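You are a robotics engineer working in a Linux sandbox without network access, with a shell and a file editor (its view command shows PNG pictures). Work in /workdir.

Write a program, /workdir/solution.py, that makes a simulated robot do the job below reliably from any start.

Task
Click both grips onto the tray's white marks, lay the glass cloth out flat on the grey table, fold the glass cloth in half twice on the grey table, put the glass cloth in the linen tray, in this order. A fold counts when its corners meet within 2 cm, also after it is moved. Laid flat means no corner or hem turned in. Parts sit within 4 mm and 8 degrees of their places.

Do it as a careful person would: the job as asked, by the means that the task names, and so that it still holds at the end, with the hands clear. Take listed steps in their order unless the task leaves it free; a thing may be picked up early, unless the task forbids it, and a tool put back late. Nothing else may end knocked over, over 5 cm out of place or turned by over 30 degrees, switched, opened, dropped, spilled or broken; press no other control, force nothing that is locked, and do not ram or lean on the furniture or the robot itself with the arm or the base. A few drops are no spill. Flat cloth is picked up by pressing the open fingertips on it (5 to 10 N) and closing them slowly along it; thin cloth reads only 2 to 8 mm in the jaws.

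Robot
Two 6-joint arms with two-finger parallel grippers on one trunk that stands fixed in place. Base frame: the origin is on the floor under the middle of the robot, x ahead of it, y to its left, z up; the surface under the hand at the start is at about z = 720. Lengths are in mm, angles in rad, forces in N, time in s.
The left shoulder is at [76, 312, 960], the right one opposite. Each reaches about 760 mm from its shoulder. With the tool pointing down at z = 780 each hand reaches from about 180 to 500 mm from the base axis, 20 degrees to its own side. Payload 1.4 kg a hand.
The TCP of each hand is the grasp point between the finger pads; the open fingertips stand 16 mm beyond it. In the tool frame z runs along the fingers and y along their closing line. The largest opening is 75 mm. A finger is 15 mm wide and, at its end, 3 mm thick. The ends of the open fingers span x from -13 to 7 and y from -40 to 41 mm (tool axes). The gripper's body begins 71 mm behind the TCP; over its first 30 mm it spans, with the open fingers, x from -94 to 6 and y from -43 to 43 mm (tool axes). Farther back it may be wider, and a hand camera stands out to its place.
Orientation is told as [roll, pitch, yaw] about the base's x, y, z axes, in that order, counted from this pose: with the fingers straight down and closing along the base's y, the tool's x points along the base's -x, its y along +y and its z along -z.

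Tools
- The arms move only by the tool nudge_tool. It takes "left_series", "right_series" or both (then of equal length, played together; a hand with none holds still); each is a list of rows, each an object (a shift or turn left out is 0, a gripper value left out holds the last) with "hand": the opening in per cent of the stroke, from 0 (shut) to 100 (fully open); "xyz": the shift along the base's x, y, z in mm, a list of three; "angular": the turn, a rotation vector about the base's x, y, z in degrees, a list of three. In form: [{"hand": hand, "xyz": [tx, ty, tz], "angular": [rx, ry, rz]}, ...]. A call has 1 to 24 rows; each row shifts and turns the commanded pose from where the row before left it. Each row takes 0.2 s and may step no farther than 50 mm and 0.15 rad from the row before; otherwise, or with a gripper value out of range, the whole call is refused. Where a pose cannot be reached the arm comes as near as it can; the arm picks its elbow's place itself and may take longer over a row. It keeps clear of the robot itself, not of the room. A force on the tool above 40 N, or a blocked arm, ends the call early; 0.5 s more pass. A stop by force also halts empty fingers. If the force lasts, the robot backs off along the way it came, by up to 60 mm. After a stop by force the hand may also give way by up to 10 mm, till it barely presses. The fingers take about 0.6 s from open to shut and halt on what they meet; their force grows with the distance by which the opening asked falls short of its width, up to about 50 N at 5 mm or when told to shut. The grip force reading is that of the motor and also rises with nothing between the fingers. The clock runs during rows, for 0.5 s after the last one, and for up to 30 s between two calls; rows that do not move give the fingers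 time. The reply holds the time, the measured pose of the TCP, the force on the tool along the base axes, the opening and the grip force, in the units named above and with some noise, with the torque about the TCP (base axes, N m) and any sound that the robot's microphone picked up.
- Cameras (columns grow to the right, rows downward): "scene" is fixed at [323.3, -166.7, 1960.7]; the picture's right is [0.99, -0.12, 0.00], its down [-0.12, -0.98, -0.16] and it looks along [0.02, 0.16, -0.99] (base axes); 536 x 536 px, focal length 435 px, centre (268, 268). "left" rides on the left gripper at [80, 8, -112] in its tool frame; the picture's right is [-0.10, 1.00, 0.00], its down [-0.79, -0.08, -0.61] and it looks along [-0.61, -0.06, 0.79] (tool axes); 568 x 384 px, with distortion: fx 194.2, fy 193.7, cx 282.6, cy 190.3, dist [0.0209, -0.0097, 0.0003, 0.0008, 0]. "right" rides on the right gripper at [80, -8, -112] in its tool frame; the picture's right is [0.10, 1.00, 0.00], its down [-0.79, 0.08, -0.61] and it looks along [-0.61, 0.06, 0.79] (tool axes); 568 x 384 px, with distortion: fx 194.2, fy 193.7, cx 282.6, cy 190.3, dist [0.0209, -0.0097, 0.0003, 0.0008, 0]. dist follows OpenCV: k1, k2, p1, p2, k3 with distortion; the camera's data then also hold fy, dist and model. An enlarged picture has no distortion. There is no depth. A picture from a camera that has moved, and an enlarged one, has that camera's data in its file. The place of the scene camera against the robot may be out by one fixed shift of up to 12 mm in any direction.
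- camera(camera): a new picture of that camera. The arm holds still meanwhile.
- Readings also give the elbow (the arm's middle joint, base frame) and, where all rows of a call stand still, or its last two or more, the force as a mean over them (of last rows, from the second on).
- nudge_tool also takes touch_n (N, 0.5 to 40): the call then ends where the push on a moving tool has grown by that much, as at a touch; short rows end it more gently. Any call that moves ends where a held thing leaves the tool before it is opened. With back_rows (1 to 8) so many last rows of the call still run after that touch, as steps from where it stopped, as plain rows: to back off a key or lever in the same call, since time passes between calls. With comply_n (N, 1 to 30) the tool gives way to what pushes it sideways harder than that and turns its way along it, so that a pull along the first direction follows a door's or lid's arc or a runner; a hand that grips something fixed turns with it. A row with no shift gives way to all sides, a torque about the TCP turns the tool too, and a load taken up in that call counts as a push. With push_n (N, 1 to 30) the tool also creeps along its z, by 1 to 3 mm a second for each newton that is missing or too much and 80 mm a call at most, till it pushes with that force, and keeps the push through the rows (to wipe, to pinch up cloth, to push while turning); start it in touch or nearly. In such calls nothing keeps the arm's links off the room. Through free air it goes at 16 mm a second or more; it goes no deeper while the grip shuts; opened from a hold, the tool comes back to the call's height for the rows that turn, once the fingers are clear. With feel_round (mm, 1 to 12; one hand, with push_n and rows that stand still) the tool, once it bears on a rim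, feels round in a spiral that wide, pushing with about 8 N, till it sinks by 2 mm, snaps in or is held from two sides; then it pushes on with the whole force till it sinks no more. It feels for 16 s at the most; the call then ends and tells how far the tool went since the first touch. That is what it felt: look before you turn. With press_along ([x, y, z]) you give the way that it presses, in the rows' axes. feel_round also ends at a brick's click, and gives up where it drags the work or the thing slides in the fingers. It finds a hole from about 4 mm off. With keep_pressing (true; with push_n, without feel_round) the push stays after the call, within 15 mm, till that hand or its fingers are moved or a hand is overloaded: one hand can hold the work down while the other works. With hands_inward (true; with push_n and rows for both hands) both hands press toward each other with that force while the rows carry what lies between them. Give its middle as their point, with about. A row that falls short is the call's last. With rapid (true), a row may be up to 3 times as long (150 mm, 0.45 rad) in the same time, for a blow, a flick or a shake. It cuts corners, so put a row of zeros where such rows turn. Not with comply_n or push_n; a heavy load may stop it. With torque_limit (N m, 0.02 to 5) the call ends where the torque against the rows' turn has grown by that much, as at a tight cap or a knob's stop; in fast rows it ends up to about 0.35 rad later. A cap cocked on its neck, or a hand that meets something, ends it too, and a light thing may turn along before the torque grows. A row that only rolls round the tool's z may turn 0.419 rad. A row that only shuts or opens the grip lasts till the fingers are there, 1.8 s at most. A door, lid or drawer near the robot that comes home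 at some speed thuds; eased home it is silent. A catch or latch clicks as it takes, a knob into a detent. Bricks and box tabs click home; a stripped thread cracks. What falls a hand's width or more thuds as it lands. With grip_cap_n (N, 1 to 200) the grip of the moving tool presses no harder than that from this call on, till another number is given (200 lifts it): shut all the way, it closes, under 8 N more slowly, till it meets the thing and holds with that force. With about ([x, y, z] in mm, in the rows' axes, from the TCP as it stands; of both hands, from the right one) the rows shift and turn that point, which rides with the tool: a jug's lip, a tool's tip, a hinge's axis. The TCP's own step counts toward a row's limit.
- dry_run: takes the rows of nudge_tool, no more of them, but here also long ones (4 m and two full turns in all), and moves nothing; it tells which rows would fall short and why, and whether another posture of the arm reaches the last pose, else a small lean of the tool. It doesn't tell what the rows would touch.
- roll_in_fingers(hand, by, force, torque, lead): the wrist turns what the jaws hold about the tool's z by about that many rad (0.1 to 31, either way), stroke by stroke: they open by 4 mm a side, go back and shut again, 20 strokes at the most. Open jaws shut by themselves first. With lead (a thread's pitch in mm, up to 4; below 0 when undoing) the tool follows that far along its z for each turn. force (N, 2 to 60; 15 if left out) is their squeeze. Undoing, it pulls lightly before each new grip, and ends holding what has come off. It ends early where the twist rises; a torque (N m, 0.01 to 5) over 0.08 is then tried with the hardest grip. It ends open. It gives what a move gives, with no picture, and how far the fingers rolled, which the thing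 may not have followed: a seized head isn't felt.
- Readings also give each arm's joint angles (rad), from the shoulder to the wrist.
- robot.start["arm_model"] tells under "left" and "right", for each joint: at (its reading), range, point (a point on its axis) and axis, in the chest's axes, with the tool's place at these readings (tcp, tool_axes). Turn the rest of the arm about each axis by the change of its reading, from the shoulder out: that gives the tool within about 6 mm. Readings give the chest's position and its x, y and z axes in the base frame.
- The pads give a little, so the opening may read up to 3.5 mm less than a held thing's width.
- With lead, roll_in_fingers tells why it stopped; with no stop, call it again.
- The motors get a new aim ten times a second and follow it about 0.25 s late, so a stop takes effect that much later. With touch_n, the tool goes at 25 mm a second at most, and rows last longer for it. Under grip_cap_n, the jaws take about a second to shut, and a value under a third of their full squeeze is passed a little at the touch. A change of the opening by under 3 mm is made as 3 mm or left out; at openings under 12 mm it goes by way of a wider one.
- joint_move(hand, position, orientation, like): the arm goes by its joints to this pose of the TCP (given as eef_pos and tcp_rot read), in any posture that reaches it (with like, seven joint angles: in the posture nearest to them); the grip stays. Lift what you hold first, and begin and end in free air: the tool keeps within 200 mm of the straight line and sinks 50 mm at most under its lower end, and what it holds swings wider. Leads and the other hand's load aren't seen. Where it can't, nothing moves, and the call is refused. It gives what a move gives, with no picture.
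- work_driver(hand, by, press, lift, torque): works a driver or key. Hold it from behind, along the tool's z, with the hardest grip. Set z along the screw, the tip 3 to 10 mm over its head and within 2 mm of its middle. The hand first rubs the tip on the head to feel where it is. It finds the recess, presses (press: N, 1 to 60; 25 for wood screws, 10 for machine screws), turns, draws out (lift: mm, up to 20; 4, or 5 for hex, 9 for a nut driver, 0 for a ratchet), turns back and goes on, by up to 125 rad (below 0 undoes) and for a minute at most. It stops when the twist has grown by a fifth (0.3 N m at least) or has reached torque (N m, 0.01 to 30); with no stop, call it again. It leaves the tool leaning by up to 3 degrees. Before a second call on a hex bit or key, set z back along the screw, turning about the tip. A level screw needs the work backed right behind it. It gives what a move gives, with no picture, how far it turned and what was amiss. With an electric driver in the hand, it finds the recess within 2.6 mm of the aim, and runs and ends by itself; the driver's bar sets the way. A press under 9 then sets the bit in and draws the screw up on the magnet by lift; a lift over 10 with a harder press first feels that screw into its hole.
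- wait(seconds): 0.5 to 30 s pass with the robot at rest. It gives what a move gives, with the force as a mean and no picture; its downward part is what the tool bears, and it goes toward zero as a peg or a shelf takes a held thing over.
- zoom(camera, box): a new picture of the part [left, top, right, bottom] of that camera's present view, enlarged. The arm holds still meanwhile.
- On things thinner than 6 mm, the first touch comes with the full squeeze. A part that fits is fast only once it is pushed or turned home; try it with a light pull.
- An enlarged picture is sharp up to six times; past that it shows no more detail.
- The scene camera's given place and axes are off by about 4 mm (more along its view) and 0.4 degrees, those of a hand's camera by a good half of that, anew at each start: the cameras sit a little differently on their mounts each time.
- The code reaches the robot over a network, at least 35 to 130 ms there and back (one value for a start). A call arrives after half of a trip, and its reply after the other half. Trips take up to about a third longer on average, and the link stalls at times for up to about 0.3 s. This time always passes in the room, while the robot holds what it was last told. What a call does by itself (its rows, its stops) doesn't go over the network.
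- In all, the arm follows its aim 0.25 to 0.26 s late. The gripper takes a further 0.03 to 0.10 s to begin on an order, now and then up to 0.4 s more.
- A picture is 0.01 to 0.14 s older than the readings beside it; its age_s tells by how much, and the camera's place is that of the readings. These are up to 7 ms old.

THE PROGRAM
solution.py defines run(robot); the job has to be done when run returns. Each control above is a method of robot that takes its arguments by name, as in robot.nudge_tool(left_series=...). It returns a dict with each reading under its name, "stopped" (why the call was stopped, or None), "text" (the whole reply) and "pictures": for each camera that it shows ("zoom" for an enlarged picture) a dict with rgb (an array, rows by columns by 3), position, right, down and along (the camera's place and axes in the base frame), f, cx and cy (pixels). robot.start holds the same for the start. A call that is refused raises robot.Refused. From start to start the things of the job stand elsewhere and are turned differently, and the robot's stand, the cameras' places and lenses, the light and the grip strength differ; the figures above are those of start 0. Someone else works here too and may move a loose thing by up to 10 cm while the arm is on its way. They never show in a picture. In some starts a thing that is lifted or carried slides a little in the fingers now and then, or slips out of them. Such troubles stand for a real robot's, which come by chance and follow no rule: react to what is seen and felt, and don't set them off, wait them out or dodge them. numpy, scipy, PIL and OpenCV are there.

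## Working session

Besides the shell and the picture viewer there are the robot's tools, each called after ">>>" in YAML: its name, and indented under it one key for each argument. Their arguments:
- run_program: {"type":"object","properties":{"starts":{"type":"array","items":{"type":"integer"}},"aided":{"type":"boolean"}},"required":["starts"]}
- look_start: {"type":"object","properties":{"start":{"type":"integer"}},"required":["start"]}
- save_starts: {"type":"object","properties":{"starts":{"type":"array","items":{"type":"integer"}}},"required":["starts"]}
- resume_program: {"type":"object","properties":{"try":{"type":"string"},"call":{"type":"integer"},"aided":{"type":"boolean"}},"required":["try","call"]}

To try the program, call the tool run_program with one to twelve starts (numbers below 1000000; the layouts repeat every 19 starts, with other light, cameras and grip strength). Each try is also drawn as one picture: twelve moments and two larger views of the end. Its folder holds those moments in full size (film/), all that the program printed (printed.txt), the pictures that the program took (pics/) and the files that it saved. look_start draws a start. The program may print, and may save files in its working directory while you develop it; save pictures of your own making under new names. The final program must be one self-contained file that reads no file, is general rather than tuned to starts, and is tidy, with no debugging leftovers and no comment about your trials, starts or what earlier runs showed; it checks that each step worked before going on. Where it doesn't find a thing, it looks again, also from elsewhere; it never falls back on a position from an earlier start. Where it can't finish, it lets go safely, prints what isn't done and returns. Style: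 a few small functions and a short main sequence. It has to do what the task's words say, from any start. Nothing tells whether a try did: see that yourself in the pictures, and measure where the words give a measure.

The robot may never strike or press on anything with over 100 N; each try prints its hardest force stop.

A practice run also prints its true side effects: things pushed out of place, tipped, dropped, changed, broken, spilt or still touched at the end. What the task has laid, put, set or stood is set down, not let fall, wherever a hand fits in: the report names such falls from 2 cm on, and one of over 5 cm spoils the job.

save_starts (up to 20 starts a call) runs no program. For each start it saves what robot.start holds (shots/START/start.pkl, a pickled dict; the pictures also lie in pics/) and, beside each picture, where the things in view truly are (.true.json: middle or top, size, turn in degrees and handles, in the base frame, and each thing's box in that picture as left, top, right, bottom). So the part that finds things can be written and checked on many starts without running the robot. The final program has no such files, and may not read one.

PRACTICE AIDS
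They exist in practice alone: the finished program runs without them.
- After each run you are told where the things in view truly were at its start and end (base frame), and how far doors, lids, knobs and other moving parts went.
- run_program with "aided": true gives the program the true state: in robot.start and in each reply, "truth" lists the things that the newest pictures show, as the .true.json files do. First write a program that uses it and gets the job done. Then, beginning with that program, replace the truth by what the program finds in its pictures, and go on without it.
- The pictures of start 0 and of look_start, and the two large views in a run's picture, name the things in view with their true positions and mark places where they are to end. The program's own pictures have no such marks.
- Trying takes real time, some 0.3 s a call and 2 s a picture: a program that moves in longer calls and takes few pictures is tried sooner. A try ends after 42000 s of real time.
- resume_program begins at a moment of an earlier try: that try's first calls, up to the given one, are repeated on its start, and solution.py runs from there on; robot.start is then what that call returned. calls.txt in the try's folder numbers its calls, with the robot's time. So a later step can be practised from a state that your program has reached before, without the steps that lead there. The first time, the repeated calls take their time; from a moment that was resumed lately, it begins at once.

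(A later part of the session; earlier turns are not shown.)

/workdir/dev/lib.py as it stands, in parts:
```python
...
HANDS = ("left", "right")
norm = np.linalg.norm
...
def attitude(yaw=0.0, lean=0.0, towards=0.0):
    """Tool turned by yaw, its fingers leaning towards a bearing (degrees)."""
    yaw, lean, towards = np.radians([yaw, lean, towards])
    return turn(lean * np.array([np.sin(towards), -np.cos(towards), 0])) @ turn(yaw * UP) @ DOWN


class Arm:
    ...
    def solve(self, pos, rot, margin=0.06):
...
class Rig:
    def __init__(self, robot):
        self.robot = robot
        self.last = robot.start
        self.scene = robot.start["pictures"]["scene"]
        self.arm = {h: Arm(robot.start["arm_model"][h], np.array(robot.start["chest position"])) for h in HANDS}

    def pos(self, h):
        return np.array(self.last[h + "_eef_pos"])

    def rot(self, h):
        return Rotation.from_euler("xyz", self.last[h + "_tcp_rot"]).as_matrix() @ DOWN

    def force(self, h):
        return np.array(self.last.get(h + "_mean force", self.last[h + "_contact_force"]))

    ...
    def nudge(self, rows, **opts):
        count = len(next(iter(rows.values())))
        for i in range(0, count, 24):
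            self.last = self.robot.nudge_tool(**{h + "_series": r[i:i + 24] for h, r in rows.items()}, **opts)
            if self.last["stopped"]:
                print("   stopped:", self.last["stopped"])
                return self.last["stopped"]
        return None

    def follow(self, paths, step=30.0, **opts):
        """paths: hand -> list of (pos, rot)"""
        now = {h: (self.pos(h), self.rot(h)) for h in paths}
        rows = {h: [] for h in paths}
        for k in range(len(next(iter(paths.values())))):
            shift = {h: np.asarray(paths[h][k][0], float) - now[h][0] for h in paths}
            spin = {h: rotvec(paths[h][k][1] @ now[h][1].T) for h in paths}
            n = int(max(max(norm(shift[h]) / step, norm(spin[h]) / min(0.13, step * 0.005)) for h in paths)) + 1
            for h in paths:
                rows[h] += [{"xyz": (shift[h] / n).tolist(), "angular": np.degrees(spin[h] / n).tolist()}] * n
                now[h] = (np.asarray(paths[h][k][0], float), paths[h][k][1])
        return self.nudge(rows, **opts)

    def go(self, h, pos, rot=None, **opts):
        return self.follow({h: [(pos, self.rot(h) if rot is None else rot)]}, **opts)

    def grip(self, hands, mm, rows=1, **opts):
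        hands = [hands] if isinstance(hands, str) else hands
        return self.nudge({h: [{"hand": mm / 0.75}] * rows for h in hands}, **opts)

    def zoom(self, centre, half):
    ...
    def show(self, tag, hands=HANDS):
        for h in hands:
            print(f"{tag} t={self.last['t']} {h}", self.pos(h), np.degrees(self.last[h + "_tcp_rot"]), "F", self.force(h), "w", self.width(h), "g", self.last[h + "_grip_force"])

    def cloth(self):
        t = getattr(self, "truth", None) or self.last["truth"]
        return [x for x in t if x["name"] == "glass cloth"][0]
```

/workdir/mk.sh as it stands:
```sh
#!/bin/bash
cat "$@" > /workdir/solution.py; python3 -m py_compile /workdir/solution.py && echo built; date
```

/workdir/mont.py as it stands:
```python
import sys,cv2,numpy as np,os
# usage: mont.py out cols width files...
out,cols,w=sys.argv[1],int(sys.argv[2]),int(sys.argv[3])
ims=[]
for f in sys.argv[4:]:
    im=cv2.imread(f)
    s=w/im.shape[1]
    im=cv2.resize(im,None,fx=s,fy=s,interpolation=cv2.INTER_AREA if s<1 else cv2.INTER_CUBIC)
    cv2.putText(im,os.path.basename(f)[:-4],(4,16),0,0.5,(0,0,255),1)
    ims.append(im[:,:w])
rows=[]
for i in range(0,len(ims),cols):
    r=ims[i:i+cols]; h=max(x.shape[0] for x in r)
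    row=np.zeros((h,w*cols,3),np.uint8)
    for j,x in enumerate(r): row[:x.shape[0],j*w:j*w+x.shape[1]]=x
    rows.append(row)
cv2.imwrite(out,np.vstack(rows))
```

View /workdir/m.png

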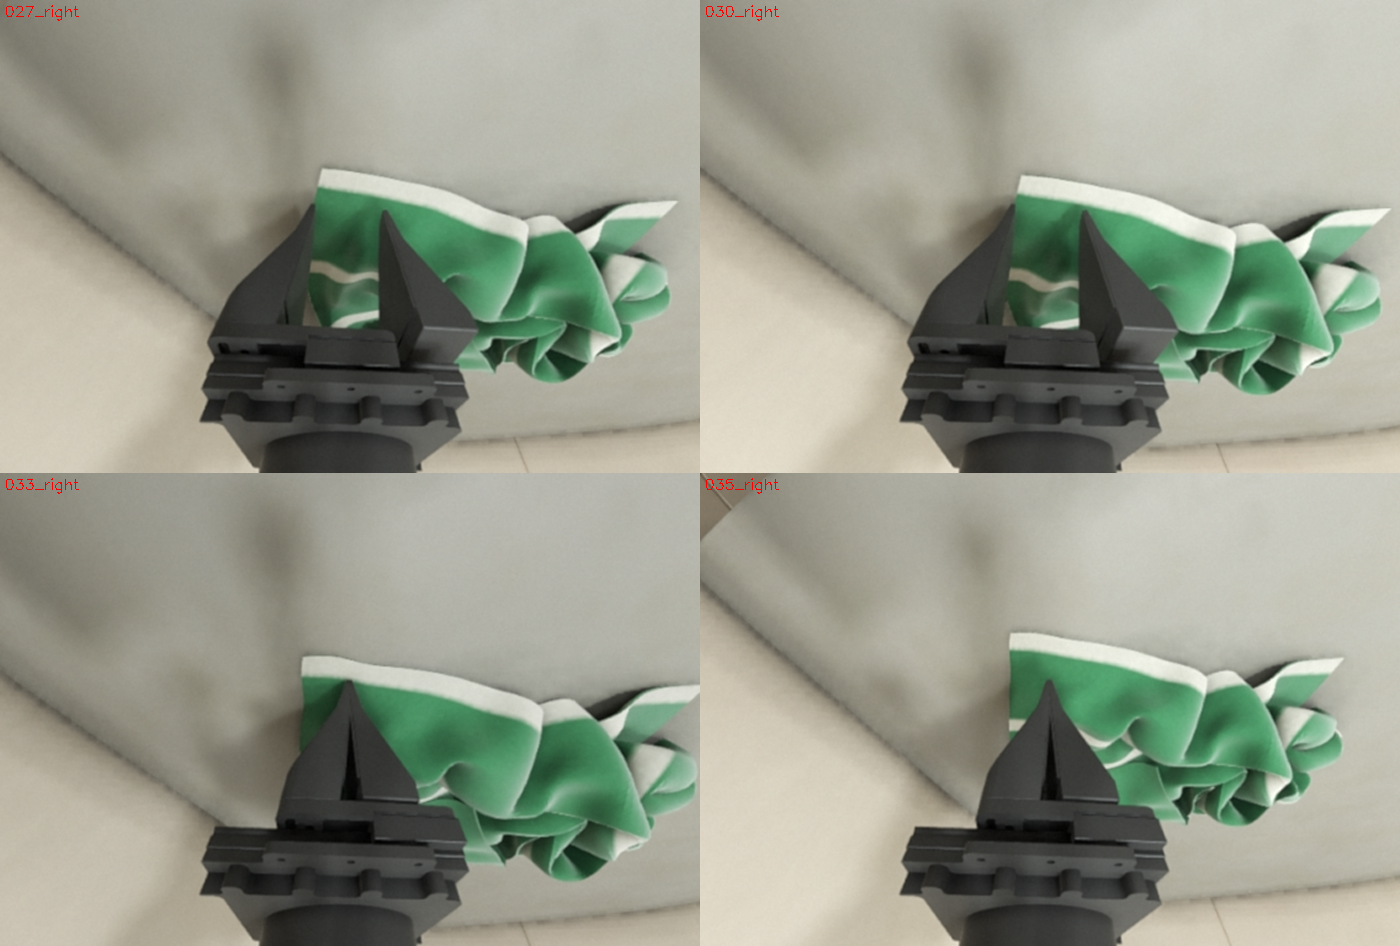

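```bash
cd /workdir; python3 - <<'EOF'
s=open('dev/lib.py').read()
s=s.replace('''for h in HANDS}

    def pos''','''for h in HANDS}
        self.aim = {h: (self.pos(h), self.rot(h)) for h in HANDS}

    def sync(self, h):
        self.aim[h] = (self.pos(h), self.rot(h))

    def pos''')
s=s.replace('''                print("   stopped:", self.last["stopped"])
''','''                print("   stopped:", self.last["stopped"])
                for h in rows:
                    self.sync(h)
''')
s=s.replace('''now = {h: (self.pos(h), self.rot(h)) for h in paths}''','''now = self.aim''')
s=s.replace('''self.rot(h) if rot is None else rot''','''self.aim[h][1] if rot is None else rot''')
s=s.replace('''    def grip(self''','''    def by(self, hands, shift, **opts):
        hands = [hands] if isinstance(hands, str) else hands
        return self.follow({h: [(self.aim[h][0] + shift, self.aim[h][1])] for h in hands}, **opts)

    def grip(self''')
s=s.replace('''self.pos(h), np.degrees(''','''self.pos(h), "lag", self.pos(h) - self.aim[h][0], np.degrees(''')
open('dev/lib.py','w').write(s)
EOF
cat > dev/e1.py <<'EOF'

def run(robot):
    g = Rig(robot)
    c = np.array(g.cloth()["own_corners"])
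    h = "right"
    g.go("left", [350, 150, 900], attitude(-70, 60, -70))
    p = c[3] + [30, 16, 0]
    g.go(h, [p[0], p[1], 850], attitude(-30)); g.grip(h, 40)
    g.go(h, [p[0], p[1], 745], attitude(-30)); g.show("over", [h])
    for i in range(5):
        g.by(h, [0, 0, -5]); g.show("down", [h])
    robot.camera(camera=h)
    t0 = time.time()
    g.nudge({h: [{"hand": v} for v in np.linspace(50, 25, 5)]}); g.show("half", [h]); print(time.time() - t0)
    robot.camera(camera=h)
    g.nudge({h: [{"hand": v} for v in np.linspace(20, 0, 5)]}); g.show("closed", [h]); print(time.time() - t0)
    robot.camera(camera=h)
    g.by(h, [0, 0, 70], step=15); g.show("lift", [h]); print(time.time() - t0)
    robot.camera(camera=h)
    g.go(h, [420, -250, 1000], attitude(0, 30, 0), step=25); g.show("lift", [h]); print(time.time() - t0)
    robot.camera(camera="left")
    g.go(h, [450, -200, 1280], attitude(0, 80, 10), step=25); g.show("lift", [h]); print(time.time() - t0)
    robot.camera(camera="left")
    g.zoom([450, -200, 900], 300)
    print(g.cloth())
EOF
./mk.sh dev/lib.py dev/e1.py
```

```text
built
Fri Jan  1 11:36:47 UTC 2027
```

>>> run_program:
  starts: [0]
  aided: true

```text
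start 0: the program ran to its end; ended at 30 s after 21 calls; force stops 0; side effects: glass cloth is still touched; picture: runs/004_start0/film.png
truly, at the start (base frame, mm): linen tray middle [442.0, 261.0, 740.0], turned -90.0 degrees; tray grip middle [393.0, 281.0, 736.0], turned -90.0 degrees; tray grip middle [492.0, 241.0, 736.0], turned -90.0 degrees; glass cloth middle [489.0, -268.0, 738.0], its own corners [[434.0, -154.0, 721.0], [576.0, -178.0, 721.0], [482.0, -300.0, 743.0], [325.0, -360.0, 722.0]], 30% lying open; grey table top [597.0, -61.0, 720.0], turned -90.0 degrees; linen tray top [442.0, 261.0, 725.0], turned 0.0 degrees
truly, at the end (base frame, mm): linen tray middle [442.0, 261.0, 740.0], turned -90.0 degrees; tray grip middle [393.0, 281.0, 736.0], turned -90.0 degrees; tray grip middle [492.0, 241.0, 736.0], turned -90.0 degrees; glass cloth middle [479.0, -197.0, 1020.0], its own corners [[457.0, -206.0, 831.0], [491.0, -202.0, 744.0], [485.0, -198.0, 1033.0], [458.0, -221.0, 1258.0]], 11% lying open; grey table top [597.0, -61.0, 720.0], turned -90.0 degrees; linen tray top [442.0, 261.0, 725.0], turned 0.0 degrees
over t=8.2 right [ 356.8 -344.7  747.1] lag [ 1.8 -0.7  2.1] [ -0.1  -0.3 -30. ] F [-3.6  0.9  1.6] w 40.0 g 0.1
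down t=9.0 right [ 356.6 -344.5  741.3] lag [ 1.6 -0.5  1.3] [ -0.2  -0.1 -30. ] F [ 3.8  0.  -1.8] w 40.0 g 0.1
down t=9.8 right [ 356.2 -343.9  737.3] lag [1.2 0.1 2.3] [ -0.1  -0.2 -29.9] F [-0.2  0.   2.6] w 40.0 g 0.0
down t=10.7 right [ 356.4 -343.8  737. ] lag [1.4 0.2 7. ] [ -0.1  -0.2 -29.9] F [-2.3  0.2  5.3] w 39.8 g 0.1
down t=11.5 right [ 356.4 -344.4  736.5] lag [ 1.4 -0.4 11.5] [  0.   -0.1 -29.8] F [-2.6 -0.7  9. ] w 39.8 g 0.1
down t=12.3 right [ 356.5 -344.1  736.2] lag [ 1.5 -0.1 16.2] [  0.   -0.1 -29.8] F [-3.7  0.8 12.4] w 39.8 g 0.1
half t=15.4 right [ 358.5 -341.3  735.7] lag [ 3.5  2.7 15.7] [  1.1   0.4 -29.7] F [-0.9  0.1 11.4] w 18.6 g 0.1
11.799090385437012
closed t=22.0 right [ 358.7 -341.7  735.7] lag [ 3.7  2.3 15.7] [  1.1   0.1 -29.9] F [ 0.9 -0.2 11.5] w 1.8 g 50.3
36.95197367668152
lift t=23.8 right [ 353.7 -341.3  787.6] lag [-1.3  2.7 -2.4] [  0.6   0.2 -29.8] F [ 1.4 -1.2 -2.7] w 1.8 g 49.8
44.75335478782654
lift t=26.5 right [ 419.4 -250.3  996.8] lag [-0.6 -0.3 -3.2] [ -0.1 -29.7  -0.3] F [ 0.3 -1.6 -2.5] w 1.8 g 50.3
56.06953978538513
lift t=29.8 right [ 450.  -201.4 1272.4] lag [ 0.  -1.4 -7.6] [ 40.2 -75.3 -31.6] F [-2.9  0.2 -8.4] w 1.8 g 50.4
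68.41910028457642
{'name': 'glass cloth', 'centre': [479.0, -197.0, 1020.0], 'corners': [[478.0, -87.0, 821.0], [448.0, -88.0, 830.0], [443.0, -286.0, 911.0], [555.0, -265.0, 1013.0]], 'top_z': 1294.0, 'own_corners': [[461.0, -208.0, 831.0], [490.0, -207.0, 744.0], [482.0, -199.0, 1034.0], [459.0, -221.0, 1258.0]], 'lies_open': 0.11}
```

```bash
cd /workdir; P=runs/004_start0/pics; python3 mont.py m.png 3 560 $(ls $P/*.png | tail -7)
```

```text
(no output)
```

View /workdir/m.png

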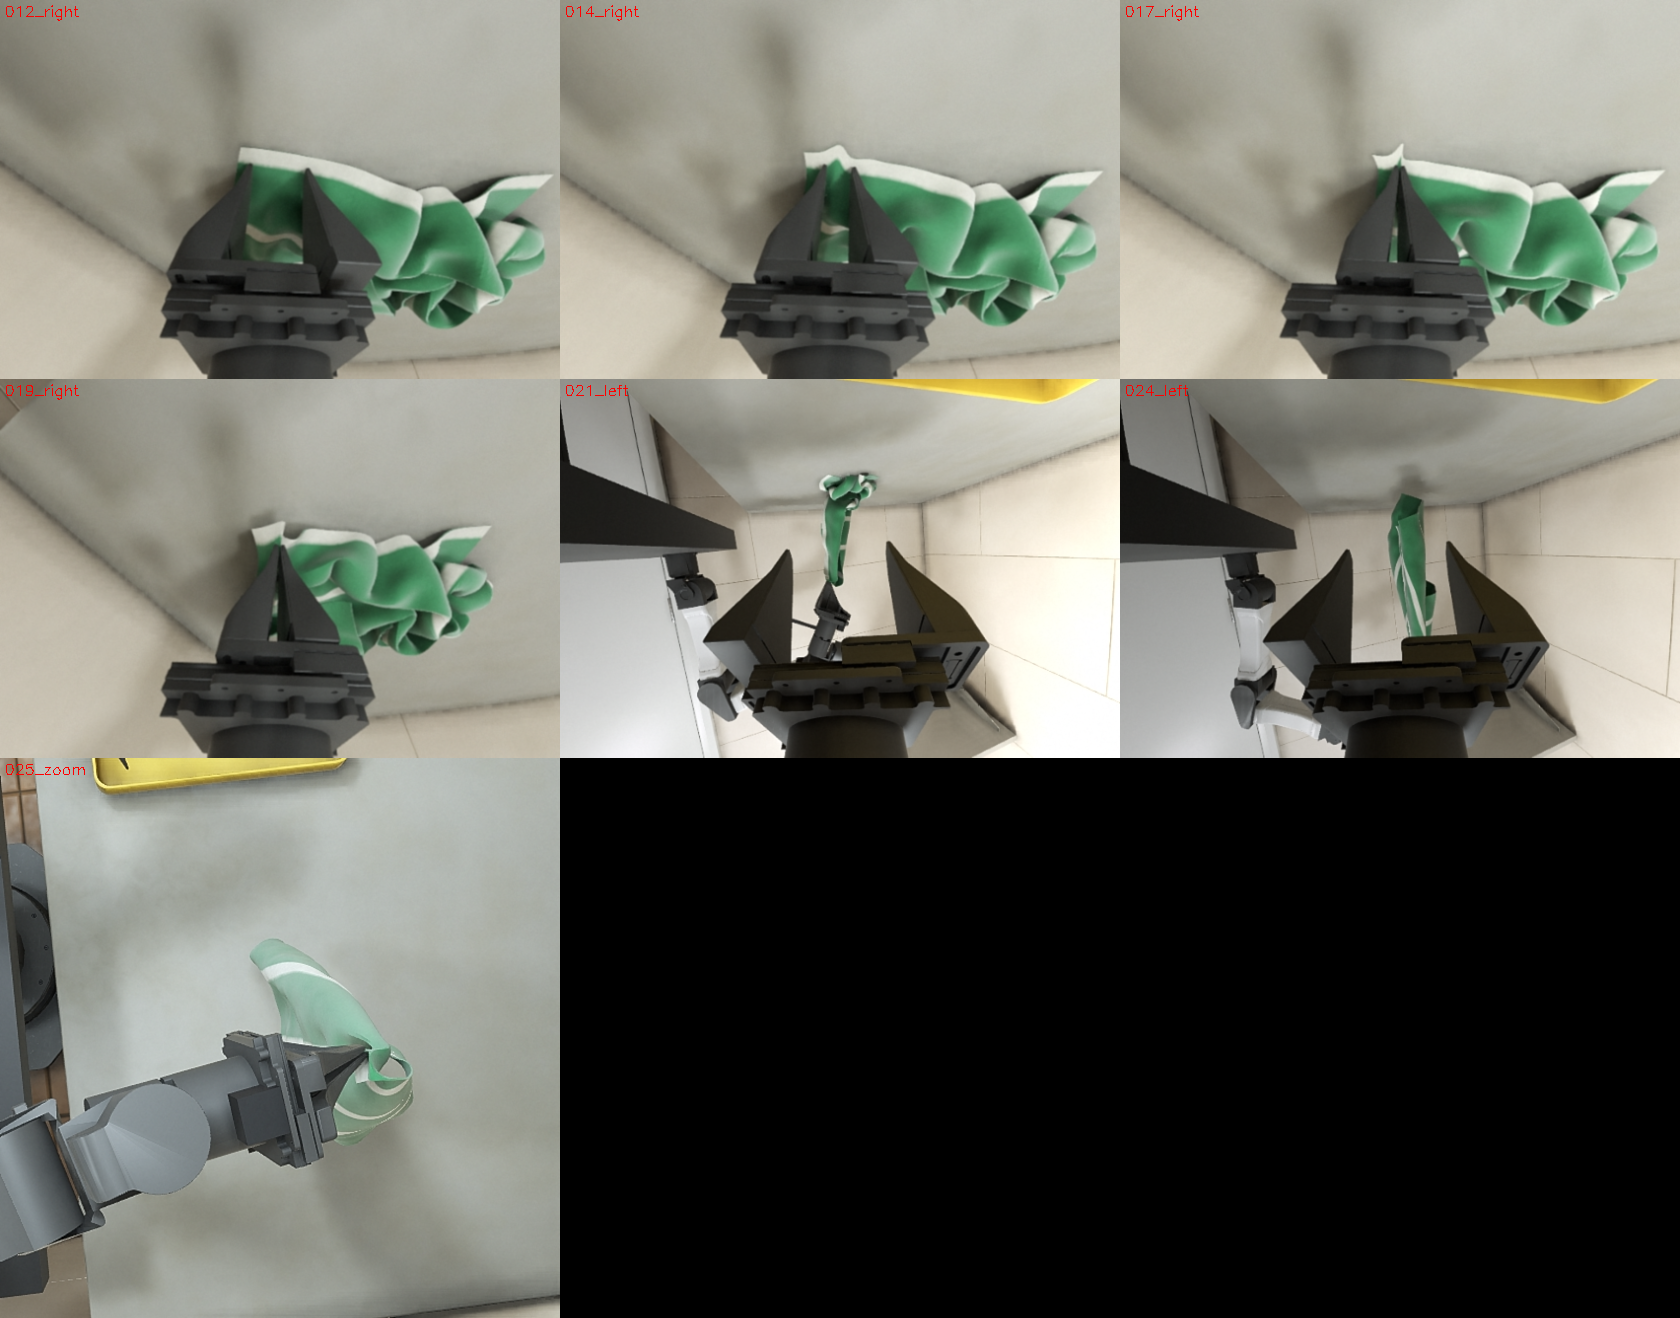

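```bash
cd /workdir; cat > dev/e2.py <<'EOF'

def lean_at(b, lean):
    return attitude(b, lean, b)

def bearing(b):
    return np.array([np.cos(np.radians(b)), np.sin(np.radians(b)), 0])

def tip_pose(tip, R):
    """TCP such that the lowest fingertip edge is at tip"""
    pts = [R @ np.array([x, 0, 16.0]) for x in (-9, 5)]
    low = min(p[2] for p in pts)
    mid = R @ np.array([-2, 0, 16.0])
    return np.array([tip[0] - mid[0], tip[1] - mid[1], tip[2] - low]), R

def pinch(g, spec, opening=26, press=11):
    g.follow({h: [tip_pose([*p[:2], 830], R)] for h, (p, R) in spec.items()}, step=45)
    g.grip(list(spec), opening)
    g.follow({h: [tip_pose([*p[:2], 735], R)] for h, (p, R) in spec.items()}); g.show("over", spec)
    g.follow({h: [tip_pose([*p[:2], 721 - press], R)] for h, (p, R) in spec.items()}, step=8); g.show("press", spec)
    for h in spec: g.robot.camera(camera=h)
    g.nudge({h: [{"hand": 0}] for h in spec}); g.show("closed", spec)
    g.by(list(spec), [0, 0, 40], step=15); g.show("lift", spec)

def run(robot):
    g = Rig(robot)
    c = np.array(g.cloth()["own_corners"])
    g.go("left", [350, 150, 900], attitude(-50, 20, -50))
    pinch(g, {"left": (c[0] + 23 * bearing(-63), lean_at(-63, 30)), "right": (c[3] + 23 * bearing(16), lean_at(16, 10))})
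    for h in HANDS: robot.camera(camera=h)
    y = -200
    g.follow({"left": [([430, -110, 900], lean_at(-50, 35)), ([480, y + 200, 1100], lean_at(-35, 60))], "right": [([370, -370, 900], lean_at(16, 30)), ([480, y - 200, 1100], lean_at(20, 60))]}, step=30); g.show("up")
    g.zoom([450, -200, 900], 350); print(g.cloth())
    for h in HANDS: robot.camera(camera=h)
    for i in range(5):
        g.follow({"left": [(g.aim["left"][0] + [0, 6, 0], g.aim["left"][1])], "right": [(g.aim["right"][0] + [0, -6, 0], g.aim["right"][1])]})
        g.show("stretch")
        g.zoom([450, -200, 900], 350); print(g.cloth()["own_corners"], norm(np.subtract(*np.array(g.cloth()["own_corners"])[[0, 3]])))
EOF
./mk.sh dev/lib.py dev/e2.py
```

```text
built
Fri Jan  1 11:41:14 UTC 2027
```

>>> run_program:
  starts: [0]
  aided: true

```text
start 0: the program ran to its end; ended at 25 s after 25 calls; force stops 0; side effects: glass cloth is still touched; picture: runs/005_start0/film.png
truly, at the start (base frame, mm): linen tray middle [442.0, 261.0, 740.0], turned -90.0 degrees; tray grip middle [393.0, 281.0, 736.0], turned -90.0 degrees; tray grip middle [492.0, 241.0, 736.0], turned -90.0 degrees; glass cloth middle [489.0, -268.0, 738.0], its own corners [[434.0, -154.0, 721.0], [576.0, -178.0, 721.0], [482.0, -300.0, 743.0], [325.0, -360.0, 722.0]], 30% lying open; grey table top [597.0, -61.0, 720.0], turned -90.0 degrees; linen tray top [442.0, 261.0, 725.0], turned 0.0 degrees
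truly, at the end (base frame, mm): linen tray middle [442.0, 261.0, 740.0], turned -90.0 degrees; glass cloth middle [488.0, -81.0, 803.0], its own corners [[479.0, 35.0, 1073.0], [427.0, 63.0, 761.0], [517.0, -145.0, 729.0], [286.0, -159.0, 722.0]], 38% lying open; grey table top [597.0, -61.0, 720.0], turned -90.0 degrees
 16. ] F [-0.6  0.5  9.1] w 0.0 g 38.6
lift t=16.6 left [ 438.5 -164.5  758.7] lag [-1.5  1.3 -7.7] [ -0.4 -29.4 -63.1] F [ 0.4 -0.3 -0.7] w 1.8 g 10.8
lift t=16.6 right [ 341.6 -354.6  764.9] lag [-0.9  0.4 -1.7] [ 0.1 -9.9 16.2] F [-1.1  0.8 -2.2] w 0.0 g 39.0
up t=20.1 left [ 480.1    0.6 1094.5] lag [ 0.1  0.6 -5.5] [  0.4 -59.2 -35.7] F [ 5.1 -5.3  1.1] w 1.8 g 11.0
up t=20.1 right [ 481.  -399.2 1100.6] lag [1.  0.8 0.6] [ -0.7 -60.   20.7] F [2.5 0.2 1.9] w 0.0 g 38.7
{'name': 'glass cloth', 'centre': [487.0, -94.0, 801.0], 'corners': [[444.0, 81.0, 768.0], [286.0, -166.0, 722.0], [565.0, -245.0, 730.0], [606.0, -209.0, 725.0]], 'top_z': 1074.0, 'own_corners': [[480.0, 6.0, 1074.0], [444.0, 81.0, 768.0], [517.0, -155.0, 725.0], [286.0, -166.0, 722.0]], 'lies_open': 0.38}
stretch t=21.3 left [ 480.2    6.8 1095.1] lag [ 0.2  0.8 -4.9] [  0.1 -59.2 -35.2] F [ 4.8 -4.6  2.6] w 1.8 g 11.0
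stretch t=21.3 right [ 480.6 -405.6 1100.7] lag [0.6 0.4 0.7] [ -0.5 -60.2  20.3] F [-2.4  2.1 -1.9] w 0.0 g 38.2
[[480.0, 12.0, 1074.0], [423.0, 25.0, 761.0], [517.0, -156.0, 726.0], [286.0, -166.0, 722.0]] 439.572519614227
stretch t=22.3 left [ 480.4   12.1 1095.7] lag [ 0.4  0.1 -4.3] [  0.1 -59.1 -35.1] F [ 2.3 -1.7  1.7] w 1.8 g 10.9
stretch t=22.3 right [ 481.2 -411.2 1100.7] lag [1.2 0.8 0.7] [ -0.6 -60.3  20.4] F [-1.5  2.9 -3.1] w 0.0 g 38.8
[[480.0, 17.0, 1074.0], [424.0, 32.0, 761.0], [517.0, -156.0, 728.0], [286.0, -166.0, 722.0]] 441.6208781296464
stretch t=23.2 left [ 479.8   18.5 1094.4] lag [-0.2  0.5 -5.6] [  0.  -58.9 -35. ] F [ 2.8 -2.6  1.4] w 1.8 g 10.0
stretch t=23.2 right [ 481.2 -416.7 1100.6] lag [1.2 1.3 0.6] [ -0.6 -60.3  20.4] F [-4.5  3.5 -2.8] w 0.0 g 38.4
[[480.0, 24.0, 1073.0], [425.0, 43.0, 760.0], [517.0, -156.0, 729.0], [286.0, -166.0, 722.0]] 443.77584431782674
stretch t=24.2 left [ 480.    23.7 1095.3] lag [ 0.  -0.3 -4.7] [  0. -59. -35.] F [ 1.4 -1.2  0.2] w 1.8 g 10.6
stretch t=24.2 right [ 480.7 -422.7 1099.9] lag [ 0.7  1.3 -0.1] [ -0.5 -60.2  20.3] F [-1.3  2.1 -2.7] w 0.0 g 38.9
[[479.0, 29.0, 1074.0], [427.0, 53.0, 761.0], [516.0, -152.0, 730.0], [286.0, -165.0, 722.0]] 445.85760058565785
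stretch t=25.1 left [ 479.9   30.6 1095.3] lag [-0.1  0.6 -4.7] [  0.  -59.  -35.1] F [ 5.5 -5.2  2.8] w 1.8 g 10.6
stretch t=25.1 right [ 481.  -429.3 1100.9] lag [1.  0.7 0.9] [ -0.7 -60.3  20.5] F [-1.6  1.9 -1. ] w 0.0 g 38.5
[[479.0, 35.0, 1073.0], [427.0, 62.0, 761.0], [516.0, -145.0, 729.0], [286.0, -160.0, 722.0]] 445.5053310567675
```

```bash
cd /workdir; head -8 runs/005_start0/printed.txt; P=runs/005_start0/pics; python3 mont.py m.png 3 560 $(ls $P/*.png | tail -n +4 | head -6)
```

```text
over t=8.1 left [ 440.9 -167.3  756.7] lag [ 0.9 -1.5  5.3] [  0.1 -30.5 -62.9] F [ 6.1 -8.6 -1.3] w 26.2 g 0.1
over t=8.1 right [ 343.7 -354.2  753.1] lag [1.2 0.8 1.5] [ -0.5 -10.4  16.1] F [-3.7  0.1  1.8] w 26.5 g 0.2
press t=9.5 left [ 446.  -173.9  746.1] lag [ 6.  -8.1 19.7] [  0.5 -32.2 -63.1] F [ 0.9 -0.7  3.9] w 26.2 g 0.1
press t=9.5 right [ 344.  -354.6  736.3] lag [1.5 0.4 9.7] [ -0.4 -10.3  16.1] F [-2.7  0.6 11.2] w 26.5 g 0.4
closed t=15.4 left [ 447.2 -175.8  745.7] lag [  7.2 -10.   19.3] [  0.4 -32.8 -63.5] F [ 0.9 -1.8  3.5] w 1.8 g 11.0
closed t=15.4 right [ 345.2 -354.7  736.2] lag [2.7 0.3 9.6] [  0.  -10.3  16. ] F [-0.6  0.5  9.1] w 0.0 g 38.6
lift t=16.6 left [ 438.5 -164.5  758.7] lag [-1.5  1.3 -7.7] [ -0.4 -29.4 -63.1] F [ 0.4 -0.3 -0.7] w 1.8 g 10.8
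lift t=16.6 right [ 341.6 -354.6  764.9] lag [-0.9  0.4 -1.7] [ 0.1 -9.9 16.2] F [-1.1  0.8 -2.2] w 0.0 g 39.0
```

View /workdir/m.png

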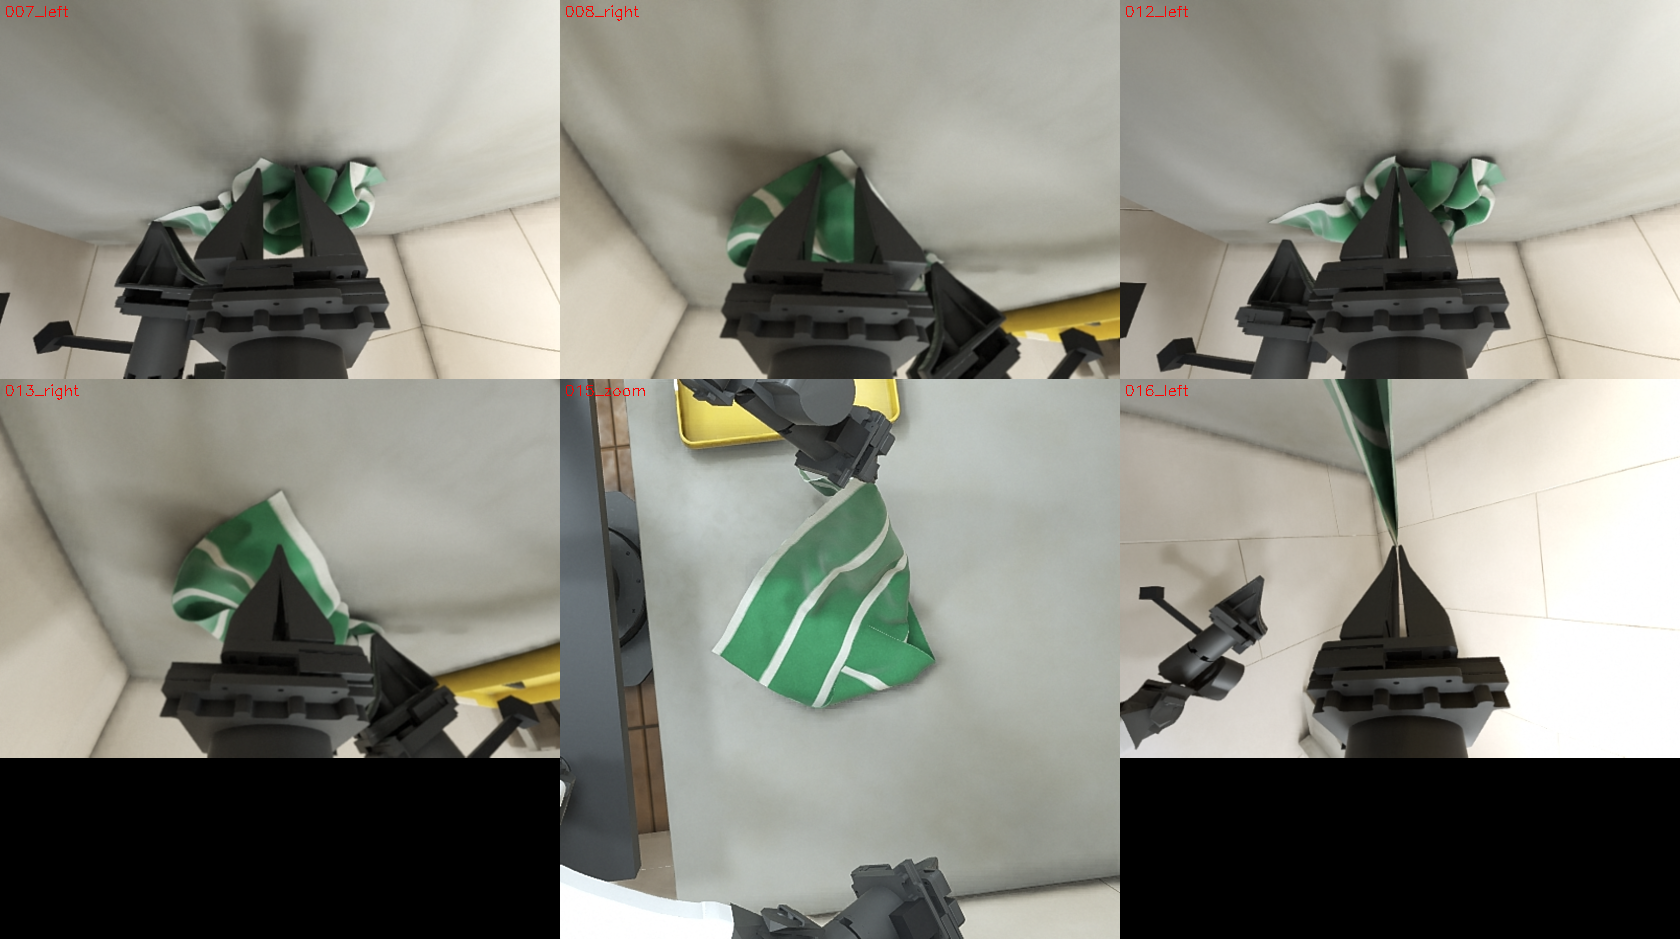

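```bash
cd /workdir; cat > dev/e3.py <<'EOF'
import pickle
def run(robot):
    g = Rig(robot)
    tray = np.array([x for x in robot.start["truth"] if x["name"] == "linen tray"][0]["centre"])
    rng = np.random.default_rng(1)
    data = []
    def shot(h):
        g.nudge({h: [{}] * 2})
        pic = robot.camera(camera=h)["pictures"][h]
        data.append(dict(h=h, pic=pic, q=g.last[h + "_joint angles"], pos=g.pos(h), rot=g.rot(h), aim=g.aim[h], F=g.force(h)))
    for h, park in (("left", [300, 520, 950]), ("right", [280, -300, 950])):
        n = 0
        while n < 22:
            if h == "left":
                p = np.array([rng.uniform(250, 620), rng.uniform(50, 450), rng.uniform(830, 950)])
                R = attitude(rng.uniform(-100, 100), rng.uniform(0, 45), rng.uniform(-60, 30))
            else:
                p = np.array([rng.uniform(250, 620), rng.uniform(-150, 150), rng.uniform(800, 950)])
                R = attitude(rng.uniform(-30, 110), rng.uniform(0, 45), rng.uniform(0, 70))
            if g.arm[h].solve(p, R) is None: continue
            cam = p + R @ [80, 0, -112]
            if cam[2] < 830 or cam[0] < 200: continue
            cs = tray + np.array([[165, 125, 20], [165, -125, 20], [-165, 125, 20], [-165, -125, 20]])
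            d = (cs - cam) @ R
            z = d @ [-0.61, 0, 0.79]; u = d[:, 1] / z * 194; v = d @ [-0.79, 0, -0.61] / z * 194
            if ((z > 0) & (abs(u) < 275) & (v > -185) & (v < 60)).sum() < 3: continue
            g.go(h, p, R, step=45); shot(h); n += 1
        g.go(h, park, attitude(0), step=45)
    pickle.dump(dict(data=data, start={k: v for k, v in robot.start.items()}), open("calib.pkl", "wb"))
    for h, s in (("left", 1), ("right", -1)):
        g.grip(h, 26)
        for (x, y, yaw, lean) in ((300, 0, -50, 0), (300, 0, -50, 30), (450, 30, -40, 15), (450, 30, -40, 45), (600, 0, -30, 45)):
            R = attitude(s * yaw, lean, s * yaw)
            g.go(h, [x, y, 800], R, step=45)
            g.go(h, [x, y, 755], R)
            g.go(h, [x, y, 712], R, step=8); g.show(f"touch lean {lean}", [h]); print(g.last[h + "_joint angles"])
            g.go(h, [x, y, 800], R)
        g.go(h, [300, s * 350, 900], attitude(0), step=45)
EOF
./mk.sh dev/lib.py dev/e3.py
```

```text
built
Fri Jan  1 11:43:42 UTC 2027
```

>>> run_program:
  starts: [0,9,17]
  aided: true

```text
start 0: the program ran to its end; ended at 235 s after 178 calls; force stops 0; side effects: none; picture: runs/006_start0/film.png
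truly, at the start (base frame, mm): linen tray middle [442.0, 261.0, 740.0], turned -90.0 degrees; tray grip middle [393.0, 281.0, 736.0], turned -90.0 degrees; tray grip middle [492.0, 241.0, 736.0], turned -90.0 degrees; glass cloth middle [489.0, -268.0, 738.0], its own corners [[434.0, -154.0, 721.0], [576.0, -178.0, 721.0], [482.0, -300.0, 743.0], [325.0, -360.0, 722.0]], 30% lying open; grey table top [597.0, -61.0, 720.0], turned -90.0 degrees; linen tray top [442.0, 261.0, 725.0], turned 0.0 degrees
truly, at the end (base frame, mm): linen tray middle [442.0, 261.0, 740.0], turned -90.0 degrees; tray grip middle [393.0, 281.0, 736.0], turned -90.0 degrees; tray grip middle [492.0, 241.0, 736.0], turned -90.0 degrees; glass cloth middle [489.0, -268.0, 738.0], its own corners [[434.0, -154.0, 721.0], [576.0, -178.0, 721.0], [482.0, -300.0, 743.0], [325.0, -360.0, 722.0]], 30% lying open; grey table top [597.0, -61.0, 720.0], turned -90.0 degrees; linen tray top [442.0, 261.0, 725.0], turned 0.0 degrees
touch lean 0 t=174.8 left [301.   -1.1 736.1] lag [ 1.  -1.1 24.1] [ -0.2   0.1 -49.8] F [-3.3  3.9 10.7] w 26.2 g 0.0
[0.892, 0.897, 0.0, 1.545, 0.702, 1.567, 0.023]
touch lean 30 t=180.5 left [300.5  -1.6 740.4] lag [ 0.5 -1.6 28.4] [ -0.6 -30.1 -50. ] F [-8.3 10.6 28.1] w 26.0 g 0.1
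[0.897, 0.579, 0.0, 2.22, -0.183, 1.573, 0.021]
touch lean 15 t=186.0 left [451.4  28.  737.8] lag [ 1.4 -2.  25.8] [ -0.3 -15.1 -39.9] F [-7.6  5.8  9.3] w 26.2 g 0.5
[0.606, 0.976, 0.0, 1.361, 0.543, 1.543, -0.087]
touch lean 45 t=191.7 left [451.2  31.1 740.2] lag [ 1.2  1.1 28.2] [  0.4 -43.7 -39.7] F [-9.4  5.1 28.3] w 26.2 g 0.3
[0.586, 0.749, 0.0, 2.039, -0.405, 1.506, -0.077]
touch lean 45 t=197.2 left [610.   -6.2 741.8] lag [10.  -6.2 29.8] [ -0.4 -47.3 -30.1] F [-9.3  5.2  8.7] w 26.2 g 0.0
[0.503, 1.175, 0.0, 1.154, -0.012, 1.548, -0.014]
touch lean 0 t=207.6 right [301.9  -0.2 736.7] lag [ 1.9 -0.2 24.7] [ 0.1 -0.2 50. ] F [-3.5 -3.3 11.9] w 26.2 g 0.1
[0.89, 0.888, 0.0, 1.555, 0.693, 1.569, 0.017]
touch lean 30 t=213.3 right [301.5  -1.3 737.9] lag [ 1.5 -1.3 25.9] [  0.2 -30.1  50.1] F [ -8.5 -10.9  28.5] w 26.0 g 0.0
[0.892, 0.585, 0.0, 2.227, -0.195, 1.576, 0.016]
touch lean 15 t=219.0 right [452.   30.5 739.2] lag [ 2.   0.5 27.2] [  0.1 -15.5  40.2] F [1.2 2.3 7.9] w 26.2 g 0.0
[0.7, 1.115, 0.0, 1.079, 0.679, 1.567, -0.002]
touch lean 45 t=224.7 right [458.5  36.7 738.1] lag [ 8.5  6.7 26.1] [  0.2 -47.6  40.1] F [-7.9 -6.7 13.5] w 26.2 g 0.1
[0.702, 0.859, 0.0, 1.866, -0.414, 1.569, 0.002]
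touch lean 45 t=230.4 right [611.    5.5 739.5] lag [11.   5.5 27.5] [  0.  -48.1  30.4] F [-1.2 -0.2  5.5] w 26.2 g 0.1
[0.503, 1.176, 0.0, 1.169, -0.044, 1.55, -0.019]

start 9: the program ran to its end; ended at 227 s after 178 calls; force stops 0; side effects: none; picture: runs/006_start9/film.png
truly, at the start (base frame, mm): linen tray middle [505.0, 218.0, 740.0], turned -92.0 degrees; tray grip middle [456.0, 240.0, 736.0], turned -92.0 degrees; tray grip middle [555.0, 196.0, 736.0], turned -92.0 degrees; glass cloth middle [539.0, -318.0, 738.0], its own corners [[484.0, -204.0, 721.0], [626.0, -228.0, 721.0], [532.0, -350.0, 743.0], [375.0, -410.0, 722.0]], 30% lying open; grey table top [647.0, -111.0, 720.0], turned -90.0 degrees; linen tray top [505.0, 218.0, 725.0], turned -2.0 degrees
truly, at the end (base frame, mm): linen tray middle [505.0, 218.0, 740.0], turned -92.0 degrees; tray grip middle [456.0, 240.0, 736.0], turned -92.0 degrees; tray grip middle [555.0, 196.0, 736.0], turned -92.0 degrees; glass cloth middle [539.0, -318.0, 738.0], its own corners [[484.0, -204.0, 721.0], [626.0, -228.0, 721.0], [532.0, -350.0, 743.0], [375.0, -410.0, 722.0]], 30% lying open; grey table top [647.0, -111.0, 720.0], turned -90.0 degrees; linen tray top [505.0, 218.0, 725.0], turned -2.0 degrees
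touch lean 0 t=168.4 left [300.6   0.7 737.7] lag [ 0.6  0.7 25.7] [  0.1   0.  -49.9] F [-2.7  3.2 12.2] w 25.9 g 0.0
[0.892, 0.887, 0.0, 1.557, 0.698, 1.573, 0.021]
touch lean 30 t=174.0 left [300.2   2.2 738.2] lag [ 0.2  2.2 26.2] [  0.2 -30.3 -49.9] F [-10.3  10.8  28.5] w 25.9 g 0.0
[0.897, 0.579, 0.0, 2.238, -0.202, 1.588, 0.023]
touch lean 15 t=179.3 left [449.7  31.  737.6] lag [-0.3  1.  25.6] [  0.1 -15.3 -39.8] F [-9.1  5.4 11.4] w 25.9 g 0.1
[0.604, 0.962, 0.0, 1.393, 0.522, 1.548, -0.087]
touch lean 45 t=185.1 left [447.9  32.8 742.5] lag [-2.1  2.8 30.5] [  0.1 -43.3 -39.6] F [-9.3  6.1 31.4] w 26.2 g 0.1
[0.585, 0.735, 0.0, 2.051, -0.396, 1.499, -0.077]
touch lean 45 t=190.4 left [603.    0.1 744.5] lag [ 3.   0.1 32.5] [  0.1 -45.2 -29.5] F [-9.4  4.2 12.2] w 26.2 g 0.0
[0.504, 1.148, 0.0, 1.171, 0.033, 1.564, -0.009]
touch lean 0 t=200.7 right [299.8  -1.3 735.2] lag [-0.2 -1.3 23.2] [ 0.5  0.3 49.9] F [-2.6 -3.6 12.1] w 26.2 g 0.1
[0.888, 0.894, 0.0, 1.555, 0.698, 1.562, 0.017]
touch lean 30 t=206.3 right [299.6  -1.7 740.2] lag [-0.4 -1.7 28.2] [  0.8 -30.1  49.8] F [ -9.4 -12.1  33.4] w 26.2 g 0.1
[0.892, 0.572, 0.0, 2.234, -0.19, 1.569, 0.019]
touch lean 15 t=211.7 right [448.9  31.3 738.6] lag [-1.1  1.3 26.6] [  0.4 -15.4  40.3] F [-6.5 -4.6 10.7] w 26.4 g 0.1
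[0.703, 1.107, 0.0, 1.094, 0.67, 1.564, 0.0]
touch lean 45 t=217.3 right [449.4  30.3 741.8] lag [-0.6  0.3 29.8] [  0.9 -45.3  39.7] F [-16.9 -15.5  25.1] w 26.2 g 0.0
[0.7, 0.822, 0.0, 1.887, -0.36, 1.559, 0.003]
touch lean 45 t=222.7 right [607.7   3.4 742.8] lag [ 7.7  3.4 30.8] [  0.4 -47.   30.2] F [-9.  -5.7 11.1] w 26.2 g 0.0
[0.499, 1.161, 0.0, 1.175, -0.012, 1.543, -0.019]

start 17: the program ran to its end; ended at 217 s after 178 calls; force stops 0; side effects: none; picture: runs/006_start17/film.png
truly, at the start (base frame, mm): linen tray middle [397.0, 372.0, 740.0], turned -91.0 degrees; tray grip middle [348.0, 393.0, 736.0], turned -91.0 degrees; tray grip middle [447.0, 351.0, 736.0], turned -91.0 degrees; glass cloth middle [439.0, -168.0, 738.0], its own corners [[384.0, -54.0, 721.0], [526.0, -78.0, 721.0], [432.0, -200.0, 743.0], [275.0, -260.0, 722.0]], 30% lying open; grey table top [547.0, 39.0, 720.0], turned -90.0 degrees; linen tray top [397.0, 372.0, 725.0], turned -1.0 degrees
truly, at the end (base frame, mm): linen tray middle [397.0, 372.0, 740.0], turned -91.0 degrees; tray grip middle [348.0, 393.0, 736.0], turned -91.0 degrees; tray grip middle [447.0, 351.0, 736.0], turned -91.0 degrees; glass cloth middle [439.0, -168.0, 738.0], its own corners [[384.0, -54.0, 721.0], [526.0, -77.0, 721.0], [432.0, -200.0, 743.0], [275.0, -260.0, 722.0]], 30% lying open; grey table top [547.0, 39.0, 720.0], turned -90.0 degrees; linen tray top [397.0, 372.0, 725.0], turned -1.0 degrees
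touch lean 0 t=159.2 left [301.4   4.2 738.2] lag [ 1.4  4.2 26.2] [  0.1  -0.4 -49.4] F [-3.7  4.4 14.3] w 25.6 g 0.0
[0.885, 0.873, 0.0, 1.58, 0.682, 1.573, 0.023]
touch lean 30 t=164.8 left [301.5   4.9 730.1] lag [ 1.5  4.9 18.1] [ -0.3 -30.5 -49. ] F [-7.7  8.8 22.4] w 25.4 g 0.1
[0.885, 0.604, 0.0, 2.25, -0.244, 1.58, 0.026]
touch lean 15 t=170.1 left [451.5  35.3 734.1] lag [ 1.5  5.3 22.1] [  0.  -15.5 -39.1] F [-5.5  3.8 10.5] w 25.4 g 0.0
[0.595, 0.963, 0.0, 1.403, 0.506, 1.548, -0.086]
touch lean 45 t=175.6 left [452.7  34.6 724.2] lag [ 2.7  4.6 12.2] [ -0.2 -45.9 -39.1] F [-9.1  4.8 13.4] w 25.4 g 0.0
[0.572, 0.803, 0.0, 2.07, -0.531, 1.489, -0.077]
touch lean 45 t=181.2 left [605.    2.5 725.3] lag [ 5.   2.5 13.3] [ -0.6 -46.4 -29. ] F [-6.4  2.1  5. ] w 25.4 g 0.1
[0.496, 1.187, 0.0, 1.194, -0.049, 1.552, -0.007]
touch lean 0 t=191.3 right [301.4   0.8 736.5] lag [ 1.4  0.8 24.5] [ 0.1 -0.4 49.8] F [-4.3 -6.1 11.8] w 26.5 g 0.0
[0.892, 0.888, 0.0, 1.557, 0.689, 1.569, 0.023]
touch lean 30 t=196.8 right [299.7   0.3 732.3] lag [-0.3  0.3 20.3] [  0.1 -30.5  49.7] F [-6.5 -7.9 21.3] w 26.4 g 0.1
[0.901, 0.604, 0.0, 2.234, -0.227, 1.587, 0.028]
touch lean 15 t=202.2 right [451.1  31.4 735.1] lag [ 1.1  1.4 23.1] [  0.2 -15.3  39.7] F [-7.1 -5.8  8.1] w 26.5 g 0.0
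[0.702, 1.124, 0.0, 1.075, 0.675, 1.569, 0.007]
touch lean 45 t=207.7 right [451.7  31.4 728.9] lag [ 1.7  1.4 16.9] [  0.  -45.8  39.5] F [-7.9 -6.9 11.8] w 26.5 g 0.0
[0.705, 0.867, 0.0, 1.878, -0.403, 1.581, 0.01]
touch lean 45 t=213.0 right [605.5   2.4 729.1] lag [ 5.5  2.4 17.1] [  0.  -46.6  30. ] F [-5.5 -3.   4.8] w 26.5 g 0.0
[0.503, 1.187, 0.0, 1.178, -0.035, 1.557, -0.014]
```

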